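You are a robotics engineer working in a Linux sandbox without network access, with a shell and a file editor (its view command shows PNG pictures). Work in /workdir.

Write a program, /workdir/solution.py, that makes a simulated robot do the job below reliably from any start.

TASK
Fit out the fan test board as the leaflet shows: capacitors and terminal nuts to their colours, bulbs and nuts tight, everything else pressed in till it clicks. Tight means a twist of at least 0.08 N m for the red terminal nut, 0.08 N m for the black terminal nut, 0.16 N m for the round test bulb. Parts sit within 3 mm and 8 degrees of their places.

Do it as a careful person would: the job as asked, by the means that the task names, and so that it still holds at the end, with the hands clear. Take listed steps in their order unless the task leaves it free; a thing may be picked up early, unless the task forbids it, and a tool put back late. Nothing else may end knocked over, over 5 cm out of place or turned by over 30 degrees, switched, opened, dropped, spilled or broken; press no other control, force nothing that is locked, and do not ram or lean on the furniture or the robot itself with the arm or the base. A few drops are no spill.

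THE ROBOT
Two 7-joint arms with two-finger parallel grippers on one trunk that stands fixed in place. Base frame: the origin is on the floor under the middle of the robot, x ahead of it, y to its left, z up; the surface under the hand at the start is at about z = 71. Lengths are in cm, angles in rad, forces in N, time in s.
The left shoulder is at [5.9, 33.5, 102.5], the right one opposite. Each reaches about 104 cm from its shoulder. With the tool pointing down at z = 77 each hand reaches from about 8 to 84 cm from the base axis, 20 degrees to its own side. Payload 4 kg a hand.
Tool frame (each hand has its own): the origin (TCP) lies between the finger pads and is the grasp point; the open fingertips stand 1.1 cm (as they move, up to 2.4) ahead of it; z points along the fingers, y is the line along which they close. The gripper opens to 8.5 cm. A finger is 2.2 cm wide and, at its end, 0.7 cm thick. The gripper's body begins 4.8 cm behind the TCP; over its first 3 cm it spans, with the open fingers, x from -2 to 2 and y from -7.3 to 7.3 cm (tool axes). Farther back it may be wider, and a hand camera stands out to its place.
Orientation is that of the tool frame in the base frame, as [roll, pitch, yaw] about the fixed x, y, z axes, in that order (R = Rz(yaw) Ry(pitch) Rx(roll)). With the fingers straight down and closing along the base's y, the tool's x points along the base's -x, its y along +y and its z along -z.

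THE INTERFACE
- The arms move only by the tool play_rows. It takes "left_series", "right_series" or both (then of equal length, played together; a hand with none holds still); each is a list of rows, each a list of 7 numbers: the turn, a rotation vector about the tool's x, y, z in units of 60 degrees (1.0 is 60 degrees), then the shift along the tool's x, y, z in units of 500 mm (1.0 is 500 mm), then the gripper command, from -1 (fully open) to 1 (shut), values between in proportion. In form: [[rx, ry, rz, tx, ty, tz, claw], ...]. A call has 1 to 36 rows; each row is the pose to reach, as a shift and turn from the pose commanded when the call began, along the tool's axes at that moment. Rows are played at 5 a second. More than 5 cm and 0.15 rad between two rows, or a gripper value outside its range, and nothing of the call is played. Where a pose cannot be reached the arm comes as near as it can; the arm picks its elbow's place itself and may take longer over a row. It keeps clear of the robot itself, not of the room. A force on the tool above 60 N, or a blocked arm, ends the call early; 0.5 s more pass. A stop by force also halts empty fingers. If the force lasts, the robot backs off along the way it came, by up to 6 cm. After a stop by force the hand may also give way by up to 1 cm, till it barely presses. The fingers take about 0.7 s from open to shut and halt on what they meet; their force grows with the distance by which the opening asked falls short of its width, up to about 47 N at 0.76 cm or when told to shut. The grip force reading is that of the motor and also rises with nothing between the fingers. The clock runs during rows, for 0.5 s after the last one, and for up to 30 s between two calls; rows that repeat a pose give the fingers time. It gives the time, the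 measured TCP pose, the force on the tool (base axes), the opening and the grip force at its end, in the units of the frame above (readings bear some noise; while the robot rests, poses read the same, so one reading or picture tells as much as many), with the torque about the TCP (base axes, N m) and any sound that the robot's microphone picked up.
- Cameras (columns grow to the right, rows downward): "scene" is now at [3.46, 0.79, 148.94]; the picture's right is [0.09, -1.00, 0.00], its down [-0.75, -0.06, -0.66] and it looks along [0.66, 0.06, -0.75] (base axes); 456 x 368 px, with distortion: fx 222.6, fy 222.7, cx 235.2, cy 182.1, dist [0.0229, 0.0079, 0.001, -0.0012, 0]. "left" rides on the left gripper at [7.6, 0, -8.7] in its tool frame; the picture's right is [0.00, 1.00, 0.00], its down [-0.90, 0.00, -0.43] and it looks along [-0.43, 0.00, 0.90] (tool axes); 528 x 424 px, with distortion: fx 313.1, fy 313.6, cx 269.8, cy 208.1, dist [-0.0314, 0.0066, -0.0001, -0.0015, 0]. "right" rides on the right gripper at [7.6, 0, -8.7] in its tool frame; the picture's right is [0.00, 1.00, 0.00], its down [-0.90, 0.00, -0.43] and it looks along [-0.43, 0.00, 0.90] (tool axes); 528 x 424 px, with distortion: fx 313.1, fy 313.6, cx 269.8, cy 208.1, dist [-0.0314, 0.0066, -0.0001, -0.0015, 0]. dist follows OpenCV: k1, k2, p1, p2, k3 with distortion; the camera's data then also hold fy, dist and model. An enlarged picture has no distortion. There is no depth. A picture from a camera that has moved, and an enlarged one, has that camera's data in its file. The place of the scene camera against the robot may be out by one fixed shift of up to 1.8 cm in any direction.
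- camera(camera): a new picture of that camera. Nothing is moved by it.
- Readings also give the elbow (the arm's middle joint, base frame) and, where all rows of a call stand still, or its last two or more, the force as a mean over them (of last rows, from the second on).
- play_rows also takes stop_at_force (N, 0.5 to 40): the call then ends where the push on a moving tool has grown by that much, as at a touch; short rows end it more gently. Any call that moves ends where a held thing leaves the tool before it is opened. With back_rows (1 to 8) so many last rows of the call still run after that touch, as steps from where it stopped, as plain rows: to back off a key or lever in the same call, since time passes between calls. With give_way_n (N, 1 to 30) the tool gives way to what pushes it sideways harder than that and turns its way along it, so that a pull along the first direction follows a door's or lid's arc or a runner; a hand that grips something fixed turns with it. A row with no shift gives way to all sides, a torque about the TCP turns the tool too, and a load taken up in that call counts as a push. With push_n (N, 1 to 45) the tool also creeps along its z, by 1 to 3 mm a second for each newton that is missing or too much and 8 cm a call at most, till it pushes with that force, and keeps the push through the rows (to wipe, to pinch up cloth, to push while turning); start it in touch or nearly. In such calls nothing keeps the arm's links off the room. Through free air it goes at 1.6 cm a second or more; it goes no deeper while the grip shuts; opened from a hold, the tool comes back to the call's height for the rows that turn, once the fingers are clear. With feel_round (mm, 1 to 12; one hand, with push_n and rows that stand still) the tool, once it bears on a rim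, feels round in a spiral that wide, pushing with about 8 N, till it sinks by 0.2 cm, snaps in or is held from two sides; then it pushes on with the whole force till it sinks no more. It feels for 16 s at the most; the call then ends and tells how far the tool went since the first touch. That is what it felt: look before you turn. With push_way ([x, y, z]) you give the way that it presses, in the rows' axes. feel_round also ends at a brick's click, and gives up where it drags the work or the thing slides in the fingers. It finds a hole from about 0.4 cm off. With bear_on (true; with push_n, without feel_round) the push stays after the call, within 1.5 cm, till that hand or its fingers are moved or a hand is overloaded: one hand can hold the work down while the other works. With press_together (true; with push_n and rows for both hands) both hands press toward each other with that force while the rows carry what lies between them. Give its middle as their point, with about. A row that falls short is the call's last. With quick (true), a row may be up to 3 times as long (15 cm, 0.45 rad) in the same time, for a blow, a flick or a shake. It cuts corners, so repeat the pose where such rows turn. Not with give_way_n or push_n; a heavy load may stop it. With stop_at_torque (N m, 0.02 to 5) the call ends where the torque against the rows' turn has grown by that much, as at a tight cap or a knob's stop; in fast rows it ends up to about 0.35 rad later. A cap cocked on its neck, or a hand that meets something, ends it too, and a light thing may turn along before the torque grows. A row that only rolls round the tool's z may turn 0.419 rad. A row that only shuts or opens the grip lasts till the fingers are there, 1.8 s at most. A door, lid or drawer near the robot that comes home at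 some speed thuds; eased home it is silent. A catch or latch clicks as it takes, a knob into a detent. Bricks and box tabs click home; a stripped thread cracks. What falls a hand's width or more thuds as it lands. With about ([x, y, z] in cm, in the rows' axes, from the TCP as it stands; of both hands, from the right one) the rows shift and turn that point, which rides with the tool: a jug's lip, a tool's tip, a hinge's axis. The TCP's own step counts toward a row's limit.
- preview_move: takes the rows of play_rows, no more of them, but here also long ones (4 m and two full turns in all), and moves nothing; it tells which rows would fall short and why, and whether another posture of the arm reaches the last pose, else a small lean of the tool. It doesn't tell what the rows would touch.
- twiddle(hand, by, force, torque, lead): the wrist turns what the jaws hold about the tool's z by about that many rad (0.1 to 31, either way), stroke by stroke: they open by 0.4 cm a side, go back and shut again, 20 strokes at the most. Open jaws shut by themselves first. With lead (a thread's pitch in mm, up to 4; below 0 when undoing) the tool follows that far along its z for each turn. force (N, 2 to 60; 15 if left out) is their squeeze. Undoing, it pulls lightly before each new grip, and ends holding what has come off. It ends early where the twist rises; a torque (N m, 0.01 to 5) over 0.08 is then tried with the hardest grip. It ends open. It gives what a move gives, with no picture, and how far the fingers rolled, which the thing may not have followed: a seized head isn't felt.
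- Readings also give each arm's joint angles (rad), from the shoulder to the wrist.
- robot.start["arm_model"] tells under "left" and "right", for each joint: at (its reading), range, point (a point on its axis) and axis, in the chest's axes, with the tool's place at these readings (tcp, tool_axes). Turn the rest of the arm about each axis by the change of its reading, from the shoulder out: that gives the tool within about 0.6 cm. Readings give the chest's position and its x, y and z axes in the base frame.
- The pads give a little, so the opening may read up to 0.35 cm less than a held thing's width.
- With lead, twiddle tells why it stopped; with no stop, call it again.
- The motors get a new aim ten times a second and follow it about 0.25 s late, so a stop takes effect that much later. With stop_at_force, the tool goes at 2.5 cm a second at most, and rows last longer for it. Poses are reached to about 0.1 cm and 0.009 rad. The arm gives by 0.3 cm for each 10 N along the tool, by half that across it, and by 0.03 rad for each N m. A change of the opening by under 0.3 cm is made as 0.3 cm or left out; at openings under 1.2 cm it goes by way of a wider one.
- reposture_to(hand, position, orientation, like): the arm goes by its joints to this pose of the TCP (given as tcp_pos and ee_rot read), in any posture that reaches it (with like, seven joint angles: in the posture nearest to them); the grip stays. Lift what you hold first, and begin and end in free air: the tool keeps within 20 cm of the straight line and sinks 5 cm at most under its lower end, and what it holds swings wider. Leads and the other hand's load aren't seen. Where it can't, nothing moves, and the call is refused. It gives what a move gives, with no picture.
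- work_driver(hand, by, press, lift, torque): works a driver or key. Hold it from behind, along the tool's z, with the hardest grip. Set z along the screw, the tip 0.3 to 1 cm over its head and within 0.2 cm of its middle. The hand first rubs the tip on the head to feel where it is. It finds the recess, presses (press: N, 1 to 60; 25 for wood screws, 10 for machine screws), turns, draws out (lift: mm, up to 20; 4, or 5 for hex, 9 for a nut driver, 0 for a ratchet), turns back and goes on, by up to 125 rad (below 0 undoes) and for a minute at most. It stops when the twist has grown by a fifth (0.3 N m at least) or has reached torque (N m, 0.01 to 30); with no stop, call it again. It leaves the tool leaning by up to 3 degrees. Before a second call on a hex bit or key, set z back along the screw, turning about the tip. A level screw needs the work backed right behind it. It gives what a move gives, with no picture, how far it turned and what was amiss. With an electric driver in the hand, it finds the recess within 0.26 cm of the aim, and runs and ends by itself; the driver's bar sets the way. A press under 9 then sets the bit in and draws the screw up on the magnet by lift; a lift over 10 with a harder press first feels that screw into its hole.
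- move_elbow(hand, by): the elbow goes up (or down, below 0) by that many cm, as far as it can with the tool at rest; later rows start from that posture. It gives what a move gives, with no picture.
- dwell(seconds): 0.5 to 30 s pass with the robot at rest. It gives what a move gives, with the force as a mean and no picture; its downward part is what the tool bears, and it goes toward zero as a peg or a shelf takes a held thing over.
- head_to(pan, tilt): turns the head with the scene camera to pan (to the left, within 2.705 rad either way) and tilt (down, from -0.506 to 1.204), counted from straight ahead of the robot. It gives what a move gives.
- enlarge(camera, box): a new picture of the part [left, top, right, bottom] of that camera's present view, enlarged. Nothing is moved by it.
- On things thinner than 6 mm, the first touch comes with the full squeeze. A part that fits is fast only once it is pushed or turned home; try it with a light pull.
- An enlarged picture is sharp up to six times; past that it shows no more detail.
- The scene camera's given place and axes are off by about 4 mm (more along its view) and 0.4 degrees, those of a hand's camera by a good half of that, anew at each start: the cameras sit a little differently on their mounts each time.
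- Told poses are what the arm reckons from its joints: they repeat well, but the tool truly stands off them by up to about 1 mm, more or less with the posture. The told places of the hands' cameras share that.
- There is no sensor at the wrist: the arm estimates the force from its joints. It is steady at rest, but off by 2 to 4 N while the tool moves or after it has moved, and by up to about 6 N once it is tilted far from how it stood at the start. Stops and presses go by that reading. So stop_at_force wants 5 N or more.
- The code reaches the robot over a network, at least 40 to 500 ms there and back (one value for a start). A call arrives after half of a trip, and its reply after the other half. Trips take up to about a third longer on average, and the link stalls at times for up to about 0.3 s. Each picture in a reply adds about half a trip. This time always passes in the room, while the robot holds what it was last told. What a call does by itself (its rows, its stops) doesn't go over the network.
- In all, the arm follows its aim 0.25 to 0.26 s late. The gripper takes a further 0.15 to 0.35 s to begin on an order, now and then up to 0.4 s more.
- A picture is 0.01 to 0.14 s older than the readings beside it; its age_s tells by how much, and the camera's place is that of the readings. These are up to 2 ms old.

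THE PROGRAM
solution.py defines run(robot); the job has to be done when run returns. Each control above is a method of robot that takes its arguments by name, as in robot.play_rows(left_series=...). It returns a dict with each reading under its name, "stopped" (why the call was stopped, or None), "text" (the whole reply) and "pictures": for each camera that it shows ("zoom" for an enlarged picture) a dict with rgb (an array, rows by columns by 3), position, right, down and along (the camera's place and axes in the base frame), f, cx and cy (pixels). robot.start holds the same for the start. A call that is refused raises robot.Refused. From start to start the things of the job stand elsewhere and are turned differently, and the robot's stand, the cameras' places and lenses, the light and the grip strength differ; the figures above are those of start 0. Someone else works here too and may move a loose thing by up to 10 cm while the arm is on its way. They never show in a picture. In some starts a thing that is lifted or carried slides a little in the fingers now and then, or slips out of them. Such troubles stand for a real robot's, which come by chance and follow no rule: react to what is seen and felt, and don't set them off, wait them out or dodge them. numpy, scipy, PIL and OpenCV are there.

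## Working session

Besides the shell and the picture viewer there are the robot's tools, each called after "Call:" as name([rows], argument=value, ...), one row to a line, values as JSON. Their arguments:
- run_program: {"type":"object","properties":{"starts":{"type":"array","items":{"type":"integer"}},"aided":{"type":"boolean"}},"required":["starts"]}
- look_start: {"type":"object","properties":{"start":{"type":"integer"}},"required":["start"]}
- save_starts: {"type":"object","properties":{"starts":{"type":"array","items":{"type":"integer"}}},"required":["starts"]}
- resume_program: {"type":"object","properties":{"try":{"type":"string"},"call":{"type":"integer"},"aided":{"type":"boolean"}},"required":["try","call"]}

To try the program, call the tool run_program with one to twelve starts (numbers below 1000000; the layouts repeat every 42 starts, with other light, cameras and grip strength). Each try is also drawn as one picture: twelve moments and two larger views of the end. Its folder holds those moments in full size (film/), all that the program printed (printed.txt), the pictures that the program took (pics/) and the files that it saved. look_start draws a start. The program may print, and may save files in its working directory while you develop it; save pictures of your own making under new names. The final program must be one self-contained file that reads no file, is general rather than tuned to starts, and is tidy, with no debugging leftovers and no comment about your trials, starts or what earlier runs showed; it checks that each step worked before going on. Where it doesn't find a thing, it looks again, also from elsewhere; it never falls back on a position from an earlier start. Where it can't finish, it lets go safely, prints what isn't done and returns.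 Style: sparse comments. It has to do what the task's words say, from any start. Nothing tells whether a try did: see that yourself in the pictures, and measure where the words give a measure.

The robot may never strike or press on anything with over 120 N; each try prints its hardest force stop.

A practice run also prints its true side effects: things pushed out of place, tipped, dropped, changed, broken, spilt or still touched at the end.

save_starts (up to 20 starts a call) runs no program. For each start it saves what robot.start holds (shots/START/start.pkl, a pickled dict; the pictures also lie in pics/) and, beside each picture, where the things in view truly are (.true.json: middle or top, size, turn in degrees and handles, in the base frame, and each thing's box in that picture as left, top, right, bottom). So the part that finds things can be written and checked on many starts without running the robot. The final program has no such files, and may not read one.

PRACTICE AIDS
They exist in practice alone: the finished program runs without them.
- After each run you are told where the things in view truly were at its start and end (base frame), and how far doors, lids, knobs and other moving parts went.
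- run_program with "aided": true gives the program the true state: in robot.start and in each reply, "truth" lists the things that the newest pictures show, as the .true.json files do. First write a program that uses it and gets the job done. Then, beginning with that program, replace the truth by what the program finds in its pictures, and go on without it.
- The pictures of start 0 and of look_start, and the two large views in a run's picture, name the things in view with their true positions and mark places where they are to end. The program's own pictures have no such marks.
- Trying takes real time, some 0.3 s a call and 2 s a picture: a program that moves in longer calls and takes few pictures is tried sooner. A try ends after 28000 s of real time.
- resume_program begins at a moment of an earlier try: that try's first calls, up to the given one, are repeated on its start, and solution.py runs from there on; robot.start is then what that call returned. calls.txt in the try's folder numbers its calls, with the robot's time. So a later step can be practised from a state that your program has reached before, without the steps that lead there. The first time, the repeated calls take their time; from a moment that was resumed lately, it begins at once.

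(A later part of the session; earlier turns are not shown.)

```bash
cd /workdir && cat dev/d_arm.py dev/e_bench.py
```

```text
# ---------------------------------------------------------------- arms

class Setback(Exception):
    """A step did not work; the part is to be tried afresh."""


class Slipped(Setback):
    """The held part has left the fingers."""


def zyz(R):
    return (np.arctan2(R[..., 1, 2], R[..., 0, 2]), np.arccos(R[..., 2, 2].clip(-1, 1)),
            np.arctan2(R[..., 2, 1], -R[..., 2, 0]))


class Linkage:
    """Closed-form kinematics of one arm, taken as ball, hinge and ball."""

    SWIVELS = np.radians([0, 12, 24, 36, 48, 60, 72])

    def __init__(self, model, chest):
        points, axes = np.array(model["point"]), np.array(model["axis"])
        self.shoulder = np.array([*points[0, :2], points[1, 2]]) + chest
        self.side = np.sign(self.shoulder[1])
        self.upper, self.fore = np.linalg.norm(points[3] - points[1]), np.linalg.norm(points[5] - points[3])
        self.hand = np.linalg.norm(model["tcp"] - points[5])
        self.limits = np.array(model["range"])[:, 1]
        R, self.signs = np.eye(3), []
        for k, (axis, q) in enumerate(zip(axes, model["at"])):
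            self.signs.append(np.sign((R.T @ axis)[1 if k % 2 else 2]))
            R = turn(unit(axis) * q) @ R
        self.signs = np.array(self.signs)
        self.mount = R.T @ np.array(model["tool_axes"]).T

    def forward(self, q):
        """The tool's pose, the elbow and the wrist."""
        R, frames = np.eye(3), []
        for k in range(7):
            R = R @ about(EY if k % 2 else EZ, q[..., k] * self.signs[k])
            frames.append(R)
        elbow = self.shoulder + frames[2][..., 2] * self.upper
        wrist = elbow + frames[4][..., 2] * self.fore
        return pose(R @ self.mount, wrist + R[..., 2] * self.hand), elbow, wrist

    def is_usual(self, q):
        """Whether the joints stand as solve would have them: the wrist not folded over, the shoulder not wound up."""
        return q[5] * self.signs[5] > 0 and q[1] * self.signs[1] > -0.3 and np.all(np.abs(q[[0, 2]]) < 2.9)

    def solve(self, T):
        """For each tool pose, the easiest joint angles and their strain; 1 or more is out of reach."""
        T = np.asarray(T).reshape(-1, 1, 4, 4)
        line = T[..., :3, 3] - T[..., :3, 2] * self.hand - self.shoulder
        length = np.linalg.norm(line, axis=-1, keepdims=True)
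        span, line = length.clip(20, self.upper + self.fore - 0.01), line / length
        up = unit(EZ - line * line[..., 2:])
        out = np.cos(self.SWIVELS)[:, None] * up + np.sin(self.SWIVELS)[:, None] * self.side * np.cross(up, line)
        cos = (self.upper ** 2 + span ** 2 - self.fore ** 2) / (2 * self.upper * span)
        u = line * cos + out * np.sqrt(1 - cos ** 2)
        f, n = unit(line * span - u * self.upper), np.cross(out, line)
        U, F = (np.stack([np.cross(n, a), n, a], -1) for a in (u, f))
        q = np.stack([*zyz(U), np.arccos((u * f).sum(-1).clip(-1, 1)),
                      *zyz(np.swapaxes(F, -1, -2) @ T[..., :3, :3] @ self.mount.T)], -1) * self.signs
        room = self.limits - np.abs(q)
        strain = np.max([(length[..., 0] - self.upper - self.fore + 5.5) / 4 + 0 * room[..., 0],
                         (0.45 - room[..., 5]) / 0.35, (0.6 - np.abs(q[..., 5])) / 0.35, (0.4 - room[..., 3]) / 0.3,
                         (0.65 - room[..., 6]) / 0.45, (0.65 - room[..., 4]) / 0.4, (0.5 - room[..., 1]) / 0.4,
                         (0.35 - np.abs(q[..., 1])) / 0.25], 0).clip(0)
        best = (strain + 0.5 * (self.SWIVELS - 0.1) ** 2).argmin(1)
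        rows = np.arange(len(q))
        return q[rows, best], strain[rows, best]


FINGERS_DOWN = np.diag([1.0, -1, -1])
ROW_SHIFT, ROW_TURN = 4.0, 0.13


def line_to(start, goal, step=ROW_SHIFT):
    length, turned = gap(start, goal)
    n = int(max(length / step, turned / ROW_TURN)) + 1
    return [between(start, goal, k / n) for k in range(1, n + 1)]


class Arm:
    """An arm with its gripper and its camera; part and grasp tell what it holds, and how."""

    def __init__(self, robot, side, readings):
        self.robot, self.side, self.readings = robot, side, readings
        self.link = Linkage(robot.start["arm_model"][side], np.array(robot.start["chest position"]))
        self.lens = robot.start["pictures"][side]
        self.mount = inv(self.T) @ told_pose(self.lens)
        self.mount_error, self.balance = np.eye(4), np.ones(3)
        self.rest = pose(FINGERS_DOWN, (36, 48 * self.link.side, 102))
        self.opening, self.part, self.grasp, self.clicked = 8.5, None, None, False

    def reading(self, name):
        return np.array(self.readings[f"{self.side}_{name}"])

    @property
    def T(self):
        return pose(Rotation.from_euler("xyz", self.reading("ee_rot")).as_matrix(), self.reading("tcp_pos"))

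    @property
    def width(self):
        return float(self.reading("gripper_width"))

    @property
    def load(self):
        """The pose of the held part."""
        return self.T @ inv(self.grasp.G)

    @property
    def blind(self):
        return hand_shape(round(self.width, 1)), self.T

    def call(self, control, **arguments):
        try:
            reply = getattr(self.robot, control)(**arguments)
        except self.robot.Refused as refusal:
            note('REFUSED', control, refusal)  #D
            raise Setback(f"{control} was refused: {refusal}") from None
        self.readings.update(reply)
        called(self, control, arguments, reply)  #D
        self.clicked |= any(sound in str(reply.get("heard")) for sound in ("snap", "click"))
        if self.part and self.width < max(0.5, self.opening + 0.15):
            raise Slipped(f"the {self.part.kind.name} slipped out")
        return reply

    def play(self, poses, **options):
        """Takes the tool through the poses; gives why it did not get to the end, or None."""
        for k in range(0, len(poses), 36):
            steps = inv(self.T) @ np.array(poses[k:k + 36])
            rows = np.c_[rotvec(steps[:, :3, :3]) / (60 * DEG), steps[:, :3, 3] / 50,
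                         np.full(len(steps), 1 - min(self.opening, 8.5) / 4.25)]
            reply = self.call("play_rows", **{self.side + "_series": rows.tolist()}, **options)
            if reply["stopped"] or any("out of reach" in key for key in reply):
                return reply["stopped"] or "out of reach"
        return None

    def move(self, goal, step=ROW_SHIFT, **options):
        return self.play(line_to(self.T, goal, step), **options)

    def creep(self, goal, step=0.5, force=8):
        """Goes straight to the goal or till it touches something; gives how much of the way is left."""
        self.move(goal, step, stop_at_force=force)
        return gap(self.T, goal)[0]

    def grip(self, opening):
        self.opening = opening
        self.play([self.T])

    def push(self, force, poses, **options):
        """Goes through the poses while pressing straight down."""
        return self.play(poses, push_n=force, push_way=(-self.T[2, :3]).tolist(), **options)

    def ease(self):
        self.push(3, [self.T] * 7)

    def cloud(self):
        clouds = [hand_cloud(round(2 * w) / 2, 0.0) for w in (self.width, self.width if self.part else self.opening)]
        if self.part:
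            clouds.append(apply(inv(self.grasp.G), self.part.shape.points))
        return np.float32(np.vstack(clouds))

    def path(self, goal, relief):
        """Poses along which the joints turn evenly, raised so as to pass over everything."""
        start, share = self.T, np.linspace(0, 1, 61)
        joints = self.reading("joint angles")
        swept = self.link.forward(joints + share[:, None] * (self.link.solve(goal)[0][0] - joints))[0]
        first, last = inv(swept[0]) @ start, inv(swept[-1]) @ goal
        P = np.array([T @ between(first, last, t) for T, t in zip(swept, share)])
        run = np.cumsum([0] + [np.dot(gap(A, B), (1, 12)) for A, B in zip(P, P[1:])])
        least = P[:, 2, 3] + relief.lift(P, self.cloud())
        P[:, 2, 3] = np.maximum(P[:, 2, 3], ((least - 1e3 * (least < P[:, 2, 3] + 1e-3))
                                             - 0.7 * (np.abs(run - run[:, None]) - 1).clip(0)).max(1))
        rows = np.cumsum([0] + [max(np.divide(gap(A, B), (ROW_SHIFT, ROW_TURN))) + 1e-6 for A, B in zip(P, P[1:])])
        marks = np.interp(np.linspace(0, rows[-1], int(rows[-1]) + 2), rows, np.arange(len(P)) * (1 - 1e-9))
        poses = [between(P[int(m)], P[int(m) + 1], m % 1) for m in marks]
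        if gap(start, P[0])[0] > 0.3:
            poses = line_to(start, P[0], 3) + poses
        return poses + line_to(P[-1], goal, 2)

    def travel(self, goal, relief):
        """Goes to the goal through free air; tells whether it got there."""
        for attempt in range(3):
            if attempt == 2 or not self.link.is_usual(self.reading("joint angles")):
                self.unwind(goal, relief)
            why = self.play(self.path(goal, relief))
            if why and why != "out of reach":
                raise Setback(f"the {self.side} arm was stopped on its way: {why}")
            if np.all(np.less(gap(self.T, goal), (0.6, 0.04))):
                return True
        return False

    def unwind(self, goal, relief):
        """Changes, well above the bench, to the posture that suits the goal."""
        def aloft(T):
            return moved(T, EZ * relief.lift(T, self.cloud(), 9))

        self.move(aloft(self.T))
        goal = aloft(goal)
        with contextlib.suppress(self.robot.Refused):
            self.readings.update(self.robot.reposture_to(
                hand=self.side, position=goal[:3, 3].tolist(), like=self.link.solve(goal)[0][0].tolist(),
                orientation=Rotation.from_matrix(goal[:3, :3]).as_euler("xyz").tolist()))
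        note('UNWIND', self.side, gap(self.T, goal), self.reading('joint angles'), self.link.solve(goal))  #D

    def park(self, relief):
        if gap(self.T, self.rest)[0] > 3:
            self.travel(self.rest, relief)

    def viewpoint(self, eye, target, relief, roll=0):
        """A tool pose with the camera at or near eye and the target well clear of the fingers in its picture."""
        eyes = eye + np.outer(np.arange(0, 25, 4), unit((self.link.shoulder - eye) * (1, 1, 0)))
        R = np.array([swing(EZ, target - e) for e in eyes])[:, None] @ yaws(10) @ swing([0, -0.25, 1], EZ)
        tools = (pose(R, eyes[:, None]) @ inv(self.mount)).reshape(-1, 4, 4)
        strain, turned = self.link.solve(tools)[1], np.arccos((tools[:, :3, 0] @ about(EZ, roll * DEG)[:, 0]).clip(-1, 1))
        cost = 2 * strain + 10 * (strain > 0.85) + turned + 0.5 * np.repeat(np.arange(len(eyes)), 36)
        handy = np.argsort(cost)[:40]
        lift = relief.lift(tools[handy], self.cloud())
        k = (cost[handy] + 0.5 * lift).argmin()
        return moved(tools[handy[k]], EZ * lift[k])

    def view(self, centre=None, radius=0.0, blinds=()):
        """A picture from the hand: all of it, or an enlarged one of what lies within radius of centre."""
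        if centre is None:
            picture = self.call("camera", camera=self.side)["pictures"][self.side]
        else:
            x, y, depth = apply(inv(self.T @ self.mount @ self.mount_error), centre)
            scale, size = self.lens["f"] / max(depth, 1), np.array(self.lens["rgb"].shape[1::-1])
            half = size * np.clip(radius * scale / size[1], 1 / 12, 1 / 2)
            middle = np.clip((x * scale + self.lens["cx"], y * scale + self.lens["cy"]), half, size - half)
            box = [int(v) for v in (*(middle - half), *(middle + half))]
            picture = self.call("enlarge", camera=self.side, box=box)["pictures"]["zoom"]
        tool = told_pose(picture) @ inv(self.mount)
        self.readings[self.side + "_tcp_pos"] = tool[:3, 3]
        self.readings[self.side + "_ee_rot"] = Rotation.from_matrix(tool[:3, :3]).as_euler("xyz")
        return View(picture, told_pose(picture) @ self.mount_error, self.balance, [self.blind, *blinds])


# ---------------------------------------------------------------- what stands where

class Part:
    """One of the twenty parts. T is its pose while it lies loose, bay its pose on the board once it is fitted."""

    def __init__(self, kind):
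        self.kind, self.shape = kind, kind.shape
        self.T = self.bay = self.last_seen = None
        self.held, self.setbacks = False, 0

    @property
    def centre(self):
        return apply(self.T, self.shape.middle)

    def lose(self):
        self.last_seen, self.T = self.centre, None
        self.setbacks += 1


def leaflet_shape():
    """The room that the leaflet and its stand take up behind the board."""
    s = Shape()
    s._hull(np.array([(x, y, z) for y in (-25.1, 17.5) for x, z in ((20, -4.5), (20, -3.9), (34.7, 22.8), (42, -4.5))]))
    return s.finish()


LEAFLET = leaflet_shape()


def overlap(kind, T, things):
    """The share of the part's core that lies inside other things."""
    P = apply(T, kind.core)
    inside = np.zeros(len(P), bool)
    for shape, U in things:
        if np.linalg.norm(apply(U, shape.middle) - P[0]) < shape.reach + 2 * kind.shape.reach:
            inside |= shape.distance(apply(inv(U), P)) < -0.1
    return inside.mean()


class Bench:
    """The board, the two mats and the parts, as last seen."""

    def __init__(self, names):
        self.parts = [Part(KINDS[name]) for name in names]
        self.board = self.origin = None
        self.mats = {}

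    @property
    def table(self):
        return self.board[2, 3] - BOARD_HEIGHT

    def fixtures(self):
        return [(BOARD, self.board), (LEAFLET, self.origin), *[(MATS[side], T) for side, T in self.mats.items()],
                *[(p.shape, self.board @ p.bay) for p in self.parts if p.bay is not None]]

    def loose(self):
        return [p for p in self.parts if p.T is not None and p.bay is None and not p.held]

    def things(self, *skip):
        return self.fixtures() + [(p.shape, p.T) for p in self.loose() if p not in skip]

    def grounds(self, centre, radius, on_board):
        """Free points of the table, the mats and perhaps the plate around a spot, grouped by how a part leans there."""
        P = grid([*centre[:2], self.table], radius, 0.25)
        x, y, _ = apply(inv(self.origin), P).T
        P = P[(x > -23) & (y > -50) & ((x < 20) | (np.abs(y + 3.8) > 21))]
        over = (np.abs(apply(inv(self.board), P)[:, :2]) < (11.3, 16.3)).all(1)
        P[over, 2] = self.board[2, 3]
        P = P if on_board else P[~over]
        for shape, T in self.things():
            if shape.reach < 5:
                near = np.nonzero(np.linalg.norm(P - apply(T, shape.middle), axis=1) < shape.reach)[0]
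                P = np.delete(P, near[shape.distance(apply(inv(T), P[near] + 1.1 * EZ)) < 0], 0)
        slopes = []
        for T in self.mats.values():
            beyond = apply(inv(T), P)[:, [0, 1, 0, 1]] * (1, 1, -1, -1) - np.tile(MAT_SIZE, 2) / 2
            for k, out in enumerate((EX, EY, -EX, -EY)):
                edge = (beyond.argmax(1) == k) & (np.abs(beyond[:, k] - 0.5) < 1.2) & (P[:, 2] < T[2, 3])
                slopes.append((about(T[:3, :3] @ np.cross(EZ, out), 18 * DEG),
                               P[edge] + np.outer(MAT_HEIGHT - 0.33 * beyond[edge, k], EZ)))
            P[:, 2] = np.maximum(P[:, 2], T[2, 3] * (beyond.max(1) < 0.2))
        return [(UPRIGHT, P), *slopes]

    def places(self, kind, grounds, fallen):
        places = [(rest, *ground) for rest in (kind.rests if fallen else kind.usual) for ground in grounds]
        mat = self.mats.get("right" if kind.name == "lens" else "left")
        if kind.in_holder and mat is not None:
            spots = [grid(apply(mat, np.array([*at, kind.in_holder + kind.shape.low[2]])), 1.25 * (kind.name == "link"), 0.25)
                     for at in HOLDERS[kind.name]]
            places.append((UPRIGHT, UPRIGHT, np.vstack(spots)))
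        return places

    def settle(self, kind, T, views, others, rough=True):
        """Fits a guess to the pictures that show it; gives its score and its pose."""
        top = apply(T, kind.shape.middle)[None] + 0.5 * EZ
        views = [v for v in views if v.clear(top, [(BOARD, self.board)] * int(top[0, 2] < self.board[2, 3]))[0]]
        if len(views) < 2:
            return None, T
        if rough:
            T = fit(kind.shape, T, views, (0.45, 0.35, 0.25), belief((1, 1, 0.1), (0.025, 0.025, 0.3)), others, 3)
        T = fit(kind.shape, T, views, (0.3, 0.2, 0.15, 0.1), belief((1, 1, 0.4), (0.15, 0.15, 0.3)), others, 2)
        return judge(kind.shape, T, views, others, kind.colour), T

    def sort_out(self, views, centre, radius, wanted, fallen):
        """Checks the parts that the pictures should show, then seeks the missing ones of the wanted kinds."""
        for part in self.loose():
            score, T = self.settle(part.kind, part.T, views, self.things(part), False)
            if score is not None:
                part.last_seen, part.T = part.centre, T if score > SURE else None
        missing = [p for p in self.parts if p.T is None and p.bay is None and not p.held and p.kind.name in wanted]
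        if not missing:
            return
        cues, known, found = [Cues(v, 1.0) for v in views], self.things(), []
        grounds = self.grounds(centre, radius, fallen)
        for kind in dict.fromkeys(p.kind for p in missing):
            count = sum(p.kind is kind for p in missing)
            tries = guesses(kind, self.places(kind, grounds, fallen), cues, 8 + 5 * count + 6 * fallen)
            found += [(*self.settle(kind, T, views, known), kind) for T in tries]
        found = [f for f in found if f[0]]
        while missing and found:
            found.sort(key=lambda f: f[0])
            score, T, kind = found.pop()
            if score < DOUBTFUL:
                break
            part = next((p for p in missing if p.kind is kind), None)
            if part and overlap(kind, T, self.things()) < (0.25 if kind.name == "bulb" else 0.1):
                part.T = T
                missing.remove(part)
                part.score = score  #D
        self.left_over = found  #D
        for part in self.loose():
            part.T = self.settle(part.kind, part.T, views, self.things(part), False)[1]


SURE, DOUBTFUL = 0.3, 0.22
```

```bash
cd /workdir && cat dev/f_plan.py
```

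```text
# ---------------------------------------------------------------- grasps and routes

@functools.lru_cache(None)
def hand_cloud(width, slack):
    """Points on the hand when its fingers stand slack off a part of this width; the coarsest come first."""
    corners, rest = [], []
    boxes = hand_boxes(width + 2 * slack)
    for k, (size, centre, R) in enumerate(boxes + hand_boxes(width)[0:12:6]):
        finger, pad = k < 12 or k >= len(boxes), k % 6 < 2 and k < 12 or k >= len(boxes)
        half = size / 2 + (0 if pad else 0.15 if finger else 0.5)
        counts = np.ceil(2 * half / (0.45 if pad else 1.1 if finger else 2.6)).astype(int) + 1
        steps = np.array(list(itertools.product(*[np.linspace(-1, 1, n) for n in counts])))
        outer = (np.abs(steps) == 1).sum(1)
        P = centre + steps * half @ R.T
        shown = (P[:, 2] > -21) & (P[:, 2] > -0.5 if k >= len(boxes) else True)
        corners.append(P[shown & (outer == 3)])
        rest.append(P[shown & (outer < 3) & (outer >= (2 if finger else 1))])
    return np.float32(np.vstack(corners + rest))


def hand_distance(width, P):
    """How far the points, given in the tool frame, keep from the hand."""
    P = np.float32(P)
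    P[..., 1] = np.abs(P[..., 1])
    return np.min([(np.abs((P - np.float32(c)) @ np.float32(R)) - np.float32(size / 2)).max(-1).min(-1)
                   for size, c, R in hand_boxes(width)[6:]], 0)


class Relief:
    """A height map of the bench, also grown sideways by some margins."""

    CELL, SIZE = 0.1, np.array([800, 1300])
    MARGINS = ((0.1, 0.12, np.inf), (0.3, 0.2, 1.2), (0.55, 0.25, 0.35))

    def __init__(self, bench, *skip):
        self.corner = bench.origin[:2, 3] - (32, 62)
        self.top = np.full(self.SIZE, bench.table, np.float32)
        for shape, T in bench.things(*skip):
            for planes, corners in zip(shape.hulls, shape.corners):
                V, n = (apply(T, corners)[:, :2] - self.corner) / self.CELL, planes[:, :3] @ T[:3, :3].T
                low, high = (np.int32(v).clip(0, self.SIZE - 1) for v in (V.min(0), V.max(0) + 2))
                x, y = (self.corner[k] + self.CELL * np.arange(low[k], high[k]) - T[k, 3] for k in (0, 1))
                roof, floor = np.full((2, len(x), len(y)), 999.0) * [[[1]], [[-1]]]
                for (a, b, c), d in zip(n, planes[:, 3]):
                    z = T[2, 3] - (a * x[:, None] + b * y + d) / (c if abs(c) > 1e-4 else 1e-4)
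                    np.minimum(roof, z, roof) if c > -1e-4 else np.maximum(floor, z, floor)
                cells = self.top[low[0]:high[0], low[1]:high[1]]
                np.maximum(cells, np.where(roof >= floor, roof, 0), cells, casting="unsafe")
        self.layers = [cv2.dilate(self.top, cv2.getStructuringElement(cv2.MORPH_ELLIPSE, (2 * round(r / self.CELL) + 1,) * 2))
                       for r, _, _ in self.MARGINS]
        self.wide = cv2.dilate(self.top, np.ones((31, 31), np.uint8))

    def cells(self, P):
        i, j = (np.int32((P[..., k] - np.float32(self.corner[k])) / self.CELL + 0.5).clip(0, self.SIZE[k] - 1) for k in (0, 1))
        return i * int(self.SIZE[1]) + j

    def crowding(self, T, cloud):
        """The cost of how near the cloud comes to things at each pose; infinite if it touches."""
        cost = np.zeros(len(T))
        for k in range(0, len(T), 400):
            P = apply(np.float32(T[k:k + 400]), cloud)
            cells = self.cells(P)
            for layer, (_, above, price) in reversed(list(zip(self.layers, self.MARGINS))):
                cost[k:k + 400][(P[..., 2] < layer.take(cells) + above).any(1)] = price
        return cost

    def lift(self, T, cloud, room=1.5):
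        """How far each pose has to rise to pass over everything with room to spare."""
        P = apply(np.float32(T), cloud)
        return (self.wide.take(self.cells(P)) + room - P[..., 2]).max(-1).clip(0)


class Grasps:
    """Tool poses in a part's frame, with the width between the pads and how poor each hold is."""

    def __init__(self, G, width, flaw):
        self.G, self.width, self.flaw = (np.array(a, float) for a in (G, width, flaw))

    def __getitem__(self, k):
        return Grasps(self.G[k], self.width[k], self.flaw[k])

    def __len__(self):
        return len(self.G)


# Per pair of faces: closing axis, width, height of their middle, half extents, least share under the pads, flaw.
JAWS = {"rocker": [(EX, 4.0, 1.3, (0, 1.05, 1.25), 0, 0), (EY, 2.2, 1.3, (1.95, 0, 1.25), 0, 0),
                   (EZ, 3.1, 1.55, (1.0, 0.8, 0), 0.6, 2.5)],
        "regulator": [(EX, 4.0, 1.3, (0, 2.15, 1.25), 0, 0), (EY, 4.4, 1.3, (1.95, 0, 1.25), 0, 0)],
        "knob": [(EY, 2.54, 0.85, (0, 0, 0.75), 0.5, 0), (EZ, 1.8, 0.9, (0.8, 0.8, 0), 0.5, 1)],
        "lens": [(EY, 1.7, 1.5, (0, 0, 0.5), 0.6, 0), (EY, 1.2, 0.5, (0, 0, 0.4), 0.6, 0.3)],
        "capacitor": [(EY, 2.4, 2.2, (0, 0, 2.2), 0.2, 0), (EZ, 4.6, 2.3, (0.8, 0.8, 0), 0.6, 1)],
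        "fuse": [(EX, 4.6, 0.7, (0, 0.7, 0.4), 0.6, 0), (EY, 2.0, 0.7, (2.0, 0, 0.4), 0.3, 0),
                 (EY, 1.2, 1.75, (1.4, 0, 0.35), 0.45, 0.6), (EZ, 3.5, 0.65, (1.1, 0.3, 0), 0.8, 3.5)],
        "link": [(EX, 3.2, 1.1, (0, 0.45, 0.85), 0.45, 0), (EY, 1.4, 1.1, (1.35, 0, 0.85), 0.25, 0),
                 (EZ, 3.5, 0.45, (1.0, 0.3, 0), 0.9, 3.5)],
        "nut": [(EY, 2.44, 0.8, (0, 0, 0.8), 0.45, 0), (EZ, 1.6, 0.8, (0.8, 0.8, 0), 0.5, 1)],
        "bulb": [(EY, 4.5, 5.35, (0.7, 0, 0.7), 1, 0), (EY, 2.6, 1.4, (0, 0, 0.9), 0.6, 0)]}


@functools.lru_cache(None)
def grasps_of(family):
    shape, found = next(k.shape for k in KINDS.values() if k.family == family), []
    for axis, width, height, half, least, flaw in JAWS[family]:
        patch = np.unique(np.array(list(itertools.product(np.linspace(-1, 1, 13), repeat=3))) * half, axis=0)
        tip, own = fingertip(width), []
        fingers = np.array(list(itertools.product(np.linspace(-1.2, 1.2, 9), (width / 2, -width / 2),
                                                  tip + 0.1 - np.arange(0, 4, 0.3))))
        fingers = np.vstack([fingers, hand_cloud(width, 0.0)[:120]])
        for a in np.arange(0, 360, 15) * DEG:
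            R = frame(about(axis, a) @ (EX if axis is EZ else -EZ), axis)
            u, _, v = (patch @ R).T
            for depth, aside in itertools.product((0.6, 0.85, 1.1, 1.4, 1.8, 2.3), (0, 0.45, 0.9, 1.35, -0.45, -0.9, -1.35)):
                within = np.abs(u - aside) < 1.06
                front = v[within].min(initial=9) + depth
                under = within & (v < front)
                if under.mean() >= max(least, 0.01) and front < v.max() + 0.9:
                    G = pose(R, height * EZ + R @ (aside, 0, front - tip))
                    if shape.distance(apply(G, fingers)).min() > -0.04:
                        own.append((G, np.hypot(u[under].std(), v[under].std()),
                                    0.3 * abs(u[under].mean() - aside) + 0.1 * abs(aside) + 0.15 / (front - v[under].mean())))
        firmest = min(0.7, max(o[1] for o in own))
        found += [(G, width, flaw + off + 2 * max(0, 1 - firm / firmest) ** 2) for G, firm, off in own]
    return Grasps(*zip(*found))


def single(grasp):
    return Grasps([grasp.G], [grasp.width], [grasp.flaw])


class Step:
    """A move with a part: what to do, by which arm, with which grasp, where; and the cost of its whole route."""

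    def __init__(self, cost=np.inf, action=None, arm=None, grasp=None, T=None, slack=0.5, route=""):
        self.cost, self.action, self.arm, self.grasp, self.T, self.slack = cost, action, arm, grasp, T, slack
        self.route = route

    def __lt__(self, other):
        return self.cost < other.cost


GAZE = np.array([-0.43, 0, 0.903])
HANDOVER, SET_DOWN = 2.2, 2.6


def straight_up(T):
    """The way out from between a tool's fingers that is nearest to upward."""
    y = T[..., :3, 1]
    return unit(EZ - y * y[..., 2:])


def hold_costs(arm, relief, poses, grasps, lean=50, care=1.0, slacks=(0.5, 0.28)):
    """The cost of each grasp on the part at each pose, and the slack that the fingers may have there."""
    T = poses[:, None] @ grasps.G
    tilt, slant = np.arccos(-T[..., 2, 2].clip(-1, 1)) / DEG, np.arccos(-(T[..., 2, :3] @ GAZE).clip(-1, 1)) / DEG
    cost = grasps.flaw + care * (0.6 * (tilt / 40) ** 2 + 0.5 * ((slant - 40).clip(0) / 25) ** 2) + 4 * T[..., 2, 1] ** 2
    cost[(tilt > lean) | (np.abs(T[..., 2, 1]) > 0.55)] = np.inf
    slack, use = np.zeros(cost.shape), np.isfinite(cost)
    if use.any():
        strain = arm.link.solve(T[use])[1]
        cost[use] += np.where(strain < 0.85, 1.3 * strain ** 2, np.inf)
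    for width in np.unique(grasps.width):
        use = np.isfinite(cost) & (grasps.width == width)
        U, crowd, room = T[use], np.full(use.sum(), np.inf), np.zeros(use.sum())
        for k, s in enumerate(slacks):
            cloud, todo = hand_cloud(width, s), np.nonzero(crowd > 0.7 * k)[0]
            todo = todo[np.isfinite(relief.crowding(U[todo], cloud[:160]))]
            price = relief.crowding(U[todo], cloud) + 0.7 * k
            aslant = np.abs(U[todo, 2, 1]) > 0.1
            above = U[todo[aslant]]
            above[:, :3, 3] += 1.2 * straight_up(above)
            price[aslant] += relief.crowding(above, cloud)
            better = price < crowd[todo]
            crowd[todo[better]], room[todo[better]] = price[better], s
        cost[use] += crowd
        slack[use] = room
    return cost, slack


def relay(kind, givers, giving, takers, taking):
    """The cheapest way to pass the part between two hands: the cost, the giver's index and the taker's grasp."""
    twins = kind.twins[::6] if kind.round else kind.twins
    i, j = (np.argsort(c)[:n][np.isfinite(np.sort(c)[:n])] for c, n in ((giving, 90), (taking, 90)))
    i, j, k = (a.ravel() for a in np.meshgrid(i, j, np.arange(len(twins))))
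    offset = inv(givers.G[i]) @ twins[k] @ takers.G[j]
    apart = np.arccos(offset[:, 2, 2].clip(-1, 1)) / DEG
    bound = giving[i] + taking[j] + HANDOVER + ((apart - 115) / 70) ** 2
    order = np.array([n for n in np.argsort(bound) if apart[n] > 74], int)
    best = np.inf, None, None
    for batch in np.split(order, np.arange(250, len(order), 250)):
        if not len(batch) or bound[batch[0]] > best[0] - 0.1:
            break
        for a, b in set(zip(givers.width[i[batch]], takers.width[j[batch]])):
            n, cloud = batch[(givers.width[i[batch]] == a) & (takers.width[j[batch]] == b)], hand_cloud(b, 0.45)
            n = n[hand_distance(a, apply(offset[n], cloud[:160])) > 0.2][:40]
            if len(n):
                room = np.minimum(hand_distance(a, apply(offset[n], cloud)),
                                  hand_distance(a + 0.8, apply(offset[n], hand_cloud(b, 0.0))) + 0.1)
                cost = np.where(room > 0.2, bound[n] + 3 * (0.6 - room).clip(0), np.inf)
                m = n[cost.argmin()]
                if cost.min() < best[0]:
                    best = cost.min(), i[m], Grasps(twins[k[m]] @ takers.G[j[m]], b, takers.flaw[j[m]])
    return best


class Planner:
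    """Finds the cheapest route for a part: straight in, through the other hand, or by way of a free spot."""

    def __init__(self, arms, bench, part, job):
        self.arms, self.bench, self.kind, self.job = arms, bench, part.kind, job
        self.relief, self.grasps = Relief(bench, part), grasps_of(part.kind.family)
        self.ends = {}

    def other(self, arm):
        return self.arms[self.arms[0] is arm]

    def seating(self, arm, grasps):
        """The cost of fitting the part with each grasp, and the best of the poses that come to the same."""
        poses, family = self.bench.board @ self.job.seat @ self.kind.twins, self.kind.family
        cost = hold_costs(arm, self.relief, poses, grasps, 9 if family == "nut" else 47, 2.0, (0.35,))[0]
        pinch = grasps.G[:, :3, 3] + grasps.G[:, :3, 2] * (fingertip(grasps.width) - 0.7)[:, None]
        cost += grasps.flaw + 0.8 * np.linalg.norm(pinch[:, :2], axis=1)
        if family in ("nut", "bulb"):
            ahead = np.mean([np.roll(cost, k, 0).clip(None, 12) for k in range(7)], 0)
            cost = np.where(np.isfinite(np.roll(cost, 3, 0)), (cost + ahead) / 2, np.inf)
        return cost.min(0), poses[cost.argmin(0)]

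    def free_spots(self):
        """Level places with nothing near, the handiest first."""
        spots = [apply(self.bench.board, np.array([-6.8, -2.5, 0]))]
        spots += [apply(self.bench.origin, np.array([x, y, 0])) for y in (0, -5, 5, -10, 10, -23, 23, -30, 30)
                  for x in ((-15.3,) if abs(y) < 15 else (-12, -6, 0))]
        for spot in spots:
            heights = self.relief.top.take(self.relief.cells(grid(spot, self.kind.shape.reach + 0.7, 0.15)))
            if np.ptp(heights) < 0.1:
                yield np.array([*spot[:2], heights.max()])

    def resting(self, rest):
        """The part in this rest at the handiest free spot, in twelve turns."""
        spot, shape = next(self.free_spots(), None), self.kind.shape
        if spot is None:
            return np.zeros((0, 4, 4))
        R = yaws(30) @ rest
        return pose(R, spot + EZ * ((shape.middle - shape.points) @ rest[2]).max() - R @ shape.middle)

    def seat_costs(self):
        return {arm: self.seating(arm, self.grasps)[0] for arm in self.arms}

    def stands(self):
        """Where the part may be stood upright, and the cost of going on from there."""
        poses = self.resting(UPRIGHT)[:12 * (self.kind.family in ("rocker", "regulator", "knob", "capacitor", "nut"))]
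        onward = np.full(len(poses), np.inf)
        for arm in self.arms:
            good = np.argsort(self.seat_costs[arm])[:40]
            cost = hold_costs(arm, self.relief, poses, self.grasps[good], slacks=(0.5,))[0] + self.seat_costs[arm][good]
            onward = np.minimum(onward, cost.min(1))
        return poses, SET_DOWN + (np.minimum(onward, np.roll(onward, 6)) if not self.kind.round else
                                  np.full(len(poses), onward.min(initial=np.inf)))

    def standing(self, arm, grasps):
        poses, onward = self.stands
        if not len(poses):
            return np.full(len(grasps), np.inf), np.zeros((len(grasps), 4, 4))
        cost = hold_costs(arm, self.relief, poses, grasps, 47, 1.5, (0.5,))[0] + onward[:, None]
        return cost.min(0), poses[cost.argmin(0)]

    def ending(self, arm):
        """For each grasp, the cost of going on without another handover."""
        if arm not in self.ends:
            cost = self.seat_costs[arm].copy()
            if cost.min() > SET_DOWN + self.seat_costs[self.other(arm)].min() - 1:
                firm = np.nonzero(self.grasps.flaw < 0.8)[0]
                cost[firm] = np.minimum(cost[firm], self.standing(arm, self.grasps[firm])[0])
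            self.ends[arm] = cost
        return self.ends[arm]

    def onward(self, arm, grasps, costs):
        """Of these grasps at these costs, the one with the cheapest route: its index and the step that follows."""
        other = self.other(arm)
        cost, poses = self.seating(arm, grasps)
        k = (cost + costs).argmin()
        best = Step(cost[k] + costs[k], "insert", arm, grasps[k], poses[k], route="insert"), k
        if best[0].cost > costs.min() + SET_DOWN + 0.5:
            cost, poses = self.standing(arm, grasps)
            k = (cost + costs).argmin()
            best = min(best, (Step(cost[k] + costs[k], "set down", arm, grasps[k], poses[k], route="stand"), k))
        if best[0].cost > costs.min() + HANDOVER + 0.5:
            cost, k, taken = relay(self.kind, grasps, costs, self.grasps, self.ending(other))
            best = min(best, (Step(cost, "hand over", other, taken, route="hand"), k))
        if best[0].cost > costs.min() + 2 * HANDOVER + self.ending(arm).min() + 1.5:
            level = np.round(self.grasps.G[:, 2, 2], 2)
            middle = [np.where((level == z) & (self.grasps.width == w), self.grasps.flaw, np.inf).argmin()
                      for z in (1, 0.87, 0.5, 0) for w in np.unique(self.grasps.width)]
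            for m in set(middle):
                between_hands = self.grasps[[m]]
                cost, k, taken = relay(self.kind, grasps, costs, between_hands, between_hands.flaw)
                if cost + HANDOVER < best[0].cost:
                    cost = relay(self.kind, between_hands, np.array([cost]), self.grasps, self.ending(arm))[0]
                    best = min(best, (Step(cost, "hand over", other, taken, route="hand2"), k))
        return best

    def picks(self, arm, T):
        """The ways for an arm to take the part where it lies."""
        if self.kind.round and abs(T[2, 2]) < 0.995:
            T = pose(frame(T[:3, 2], np.cross(EZ, T[:3, 2])), T[:3, 3])
        poses = T @ self.kind.twins
        cost, slack = hold_costs(arm, self.relief, poses, self.grasps)
        twin = cost.argmin(0)
        cost, slack = cost.min(0), slack[twin, np.arange(len(twin))]
        use = np.argsort(cost)[:min(150, np.isfinite(cost).sum())]
        return self.grasps[use], cost[use], poses[twin[use]], slack[use]

    def from_rest(self, T):
        best = Step()
        for arm in self.arms:
            grasps, costs, poses, slack = self.picks(arm, T)
            if len(costs) and costs.min() < best.cost:
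                step, k = self.onward(arm, grasps, costs)
                if step < best:
                    best = Step(step.cost, "pick", arm, grasps[k], poses[k], slack[k], step.route)
        return best

    def aside(self, arm):
        """How to be rid of the held part: in whichever rest is easiest."""
        poses = np.vstack([self.resting(rest @ S) for rest in self.kind.rests for S in yaws(30 if self.kind.round else 180)])
        cost = hold_costs(arm, self.relief, poses, single(arm.grasp), 60)[0][:, 0]
        return Step(cost.min(), "set down", arm, arm.grasp, poses[cost.argmin()])

    def from_hand(self, arm):
        return self.onward(arm, single(arm.grasp), np.zeros(1))[0]

    def meeting(self, giver, held, taker, taken):
        """Where to hold the part so that the other hand can take it."""
        zs = held.G[:3, 2], taken.G[:3, 2]
        own = frame(zs[0] - zs[1], zs[0] + zs[1] + 1e-3 * held.G[:3, 0])
        lines = [about(EZ, a * DEG) @ about(EX, b * DEG) @ EY * -giver.link.side for a in (-30, 0, 30) for b in (-20, 0, 20)]
        R = (np.array([frame(line, -EZ) for line in lines])[:, None] @ yaws(20)).reshape(-1, 3, 3) @ own.T
        R = R[np.maximum(R[:, 2] @ zs[0], R[:, 2] @ zs[1]) < 0.15]
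        spots = apply(self.bench.origin, np.array([(x, y, 4) for x in (-9, -2) for y in (-23, -11, 0, 11, 23)]))
        T = pose(R, spots[:, None] - R @ self.kind.shape.middle).reshape(-1, 4, 4)
        hands = (giver, held, (0, 7)), (taker, taken, (0, 13))

        def strain(T):
            worst = np.array([arm.link.solve(T @ g.G @ shift(z=-back))[1] for arm, g, backs in hands for back in backs])
            return np.where(worst.max(0) < 0.85, (worst ** 2).sum(0), np.inf)

        T = T[np.argsort(strain(T))[:200]]
        T[:, 2, 3] += np.max([self.relief.lift(T @ g.G @ shift(z=-back), hand_cloud(float(g.width), 0.5))
                              for _, g, backs in hands for back in backs], 0)
        centre = apply(T, self.kind.shape.middle[None])[:, 0]
        below = self.relief.top.take(self.relief.cells(centre))
        cost = strain(T) + 0.06 * (centre[:, 2] - below) + 0.4 * (below > self.bench.table + 3)
        return T[cost.argmin()] if np.isfinite(cost.min()) else None


def centred(width, z, tilts):
    """Tool poses that pinch a part's axis at height z from above, leaning by each of the tilts."""
    R = about(EY, np.array(tilts) * DEG) @ FINGERS_DOWN
    return Grasps(pose(R, z * EZ - R[:, :, 2] * (fingertip(width) - 0.9)), np.full(len(R), width), np.zeros(len(R)))


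def strokes(arm, relief, T, grasps, slack):
    """The handiest stroke that screws in a part standing at T: its cost, the grasp, and the part's first and last turn."""
    poses = T @ pose(about(EZ, -np.arange(24) * 15 * DEG))
    cost, best = hold_costs(arm, relief, poses, grasps, 47, 1.0, (slack,))[0], (np.inf, None, 0, 0)
    for k in range(len(grasps)):
        wrist = arm.link.solve(poses @ grasps.G[k])[0][:, 6]
        for first in range(24):
            run = (first + np.arange(21)) % 24
            fine = np.isfinite(cost[run, k]) & (np.abs(np.diff(wrist[run], prepend=wrist[first])) < 1)
            for n in range(3, np.argmin([*fine, False]) + 1):
                price = cost[run[:n], k].max() + 14 / n
                if price < best[0]:
                    best = price, grasps[k], -first * 15 * DEG, -(first + n - 1) * 15 * DEG
    return best


class Job:
    """A place on the board: which kind goes there, its pose when home, and how much higher it meets the rim."""

    def __init__(self, name, x, y, home, rim, pitch=0.0):
        self.kind, self.seat, self.depth, self.pitch = KINDS[name], shift(x, y, home), rim - home, pitch
        self.part, self.done = None, False

    def __str__(self):
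        return f"{self.kind.name} at ({self.seat[0, 3]:.1f}, {self.seat[1, 3]:.1f}) on the board"


def jobs():
    """The steps of the leaflet, in order."""
    return [*[Job("rocker", 0, y, -1.1, 0) for y in BAYS], Job("regulator", 0, 11.2, -1.1, 0),
            Job("knob", 0, 11.2, 1.6, 2.7), Job("lens", 0, 5, -1.0, 0),
            *[Job(c + " capacitor", ROW, y, 0, 1.4) for c, y in zip(RING_COLOURS, BAYS)],
            *[Job("fuse", -ROW, y, 1.4, 2.5) for y in FUSE_BAYS], *[Job("link", -ROW, y, 0, 1.3) for y in BAYS[:2]],
            *[Job(c + " nut", -ROW, y, 0.7, 2.1, 0.12) for c, y in zip(("red", "black"), BAYS[2:])],
            *[Job("bulb", ROW, y, 0.8, 2.95, 0.36) for y in SOCKETS]]
```

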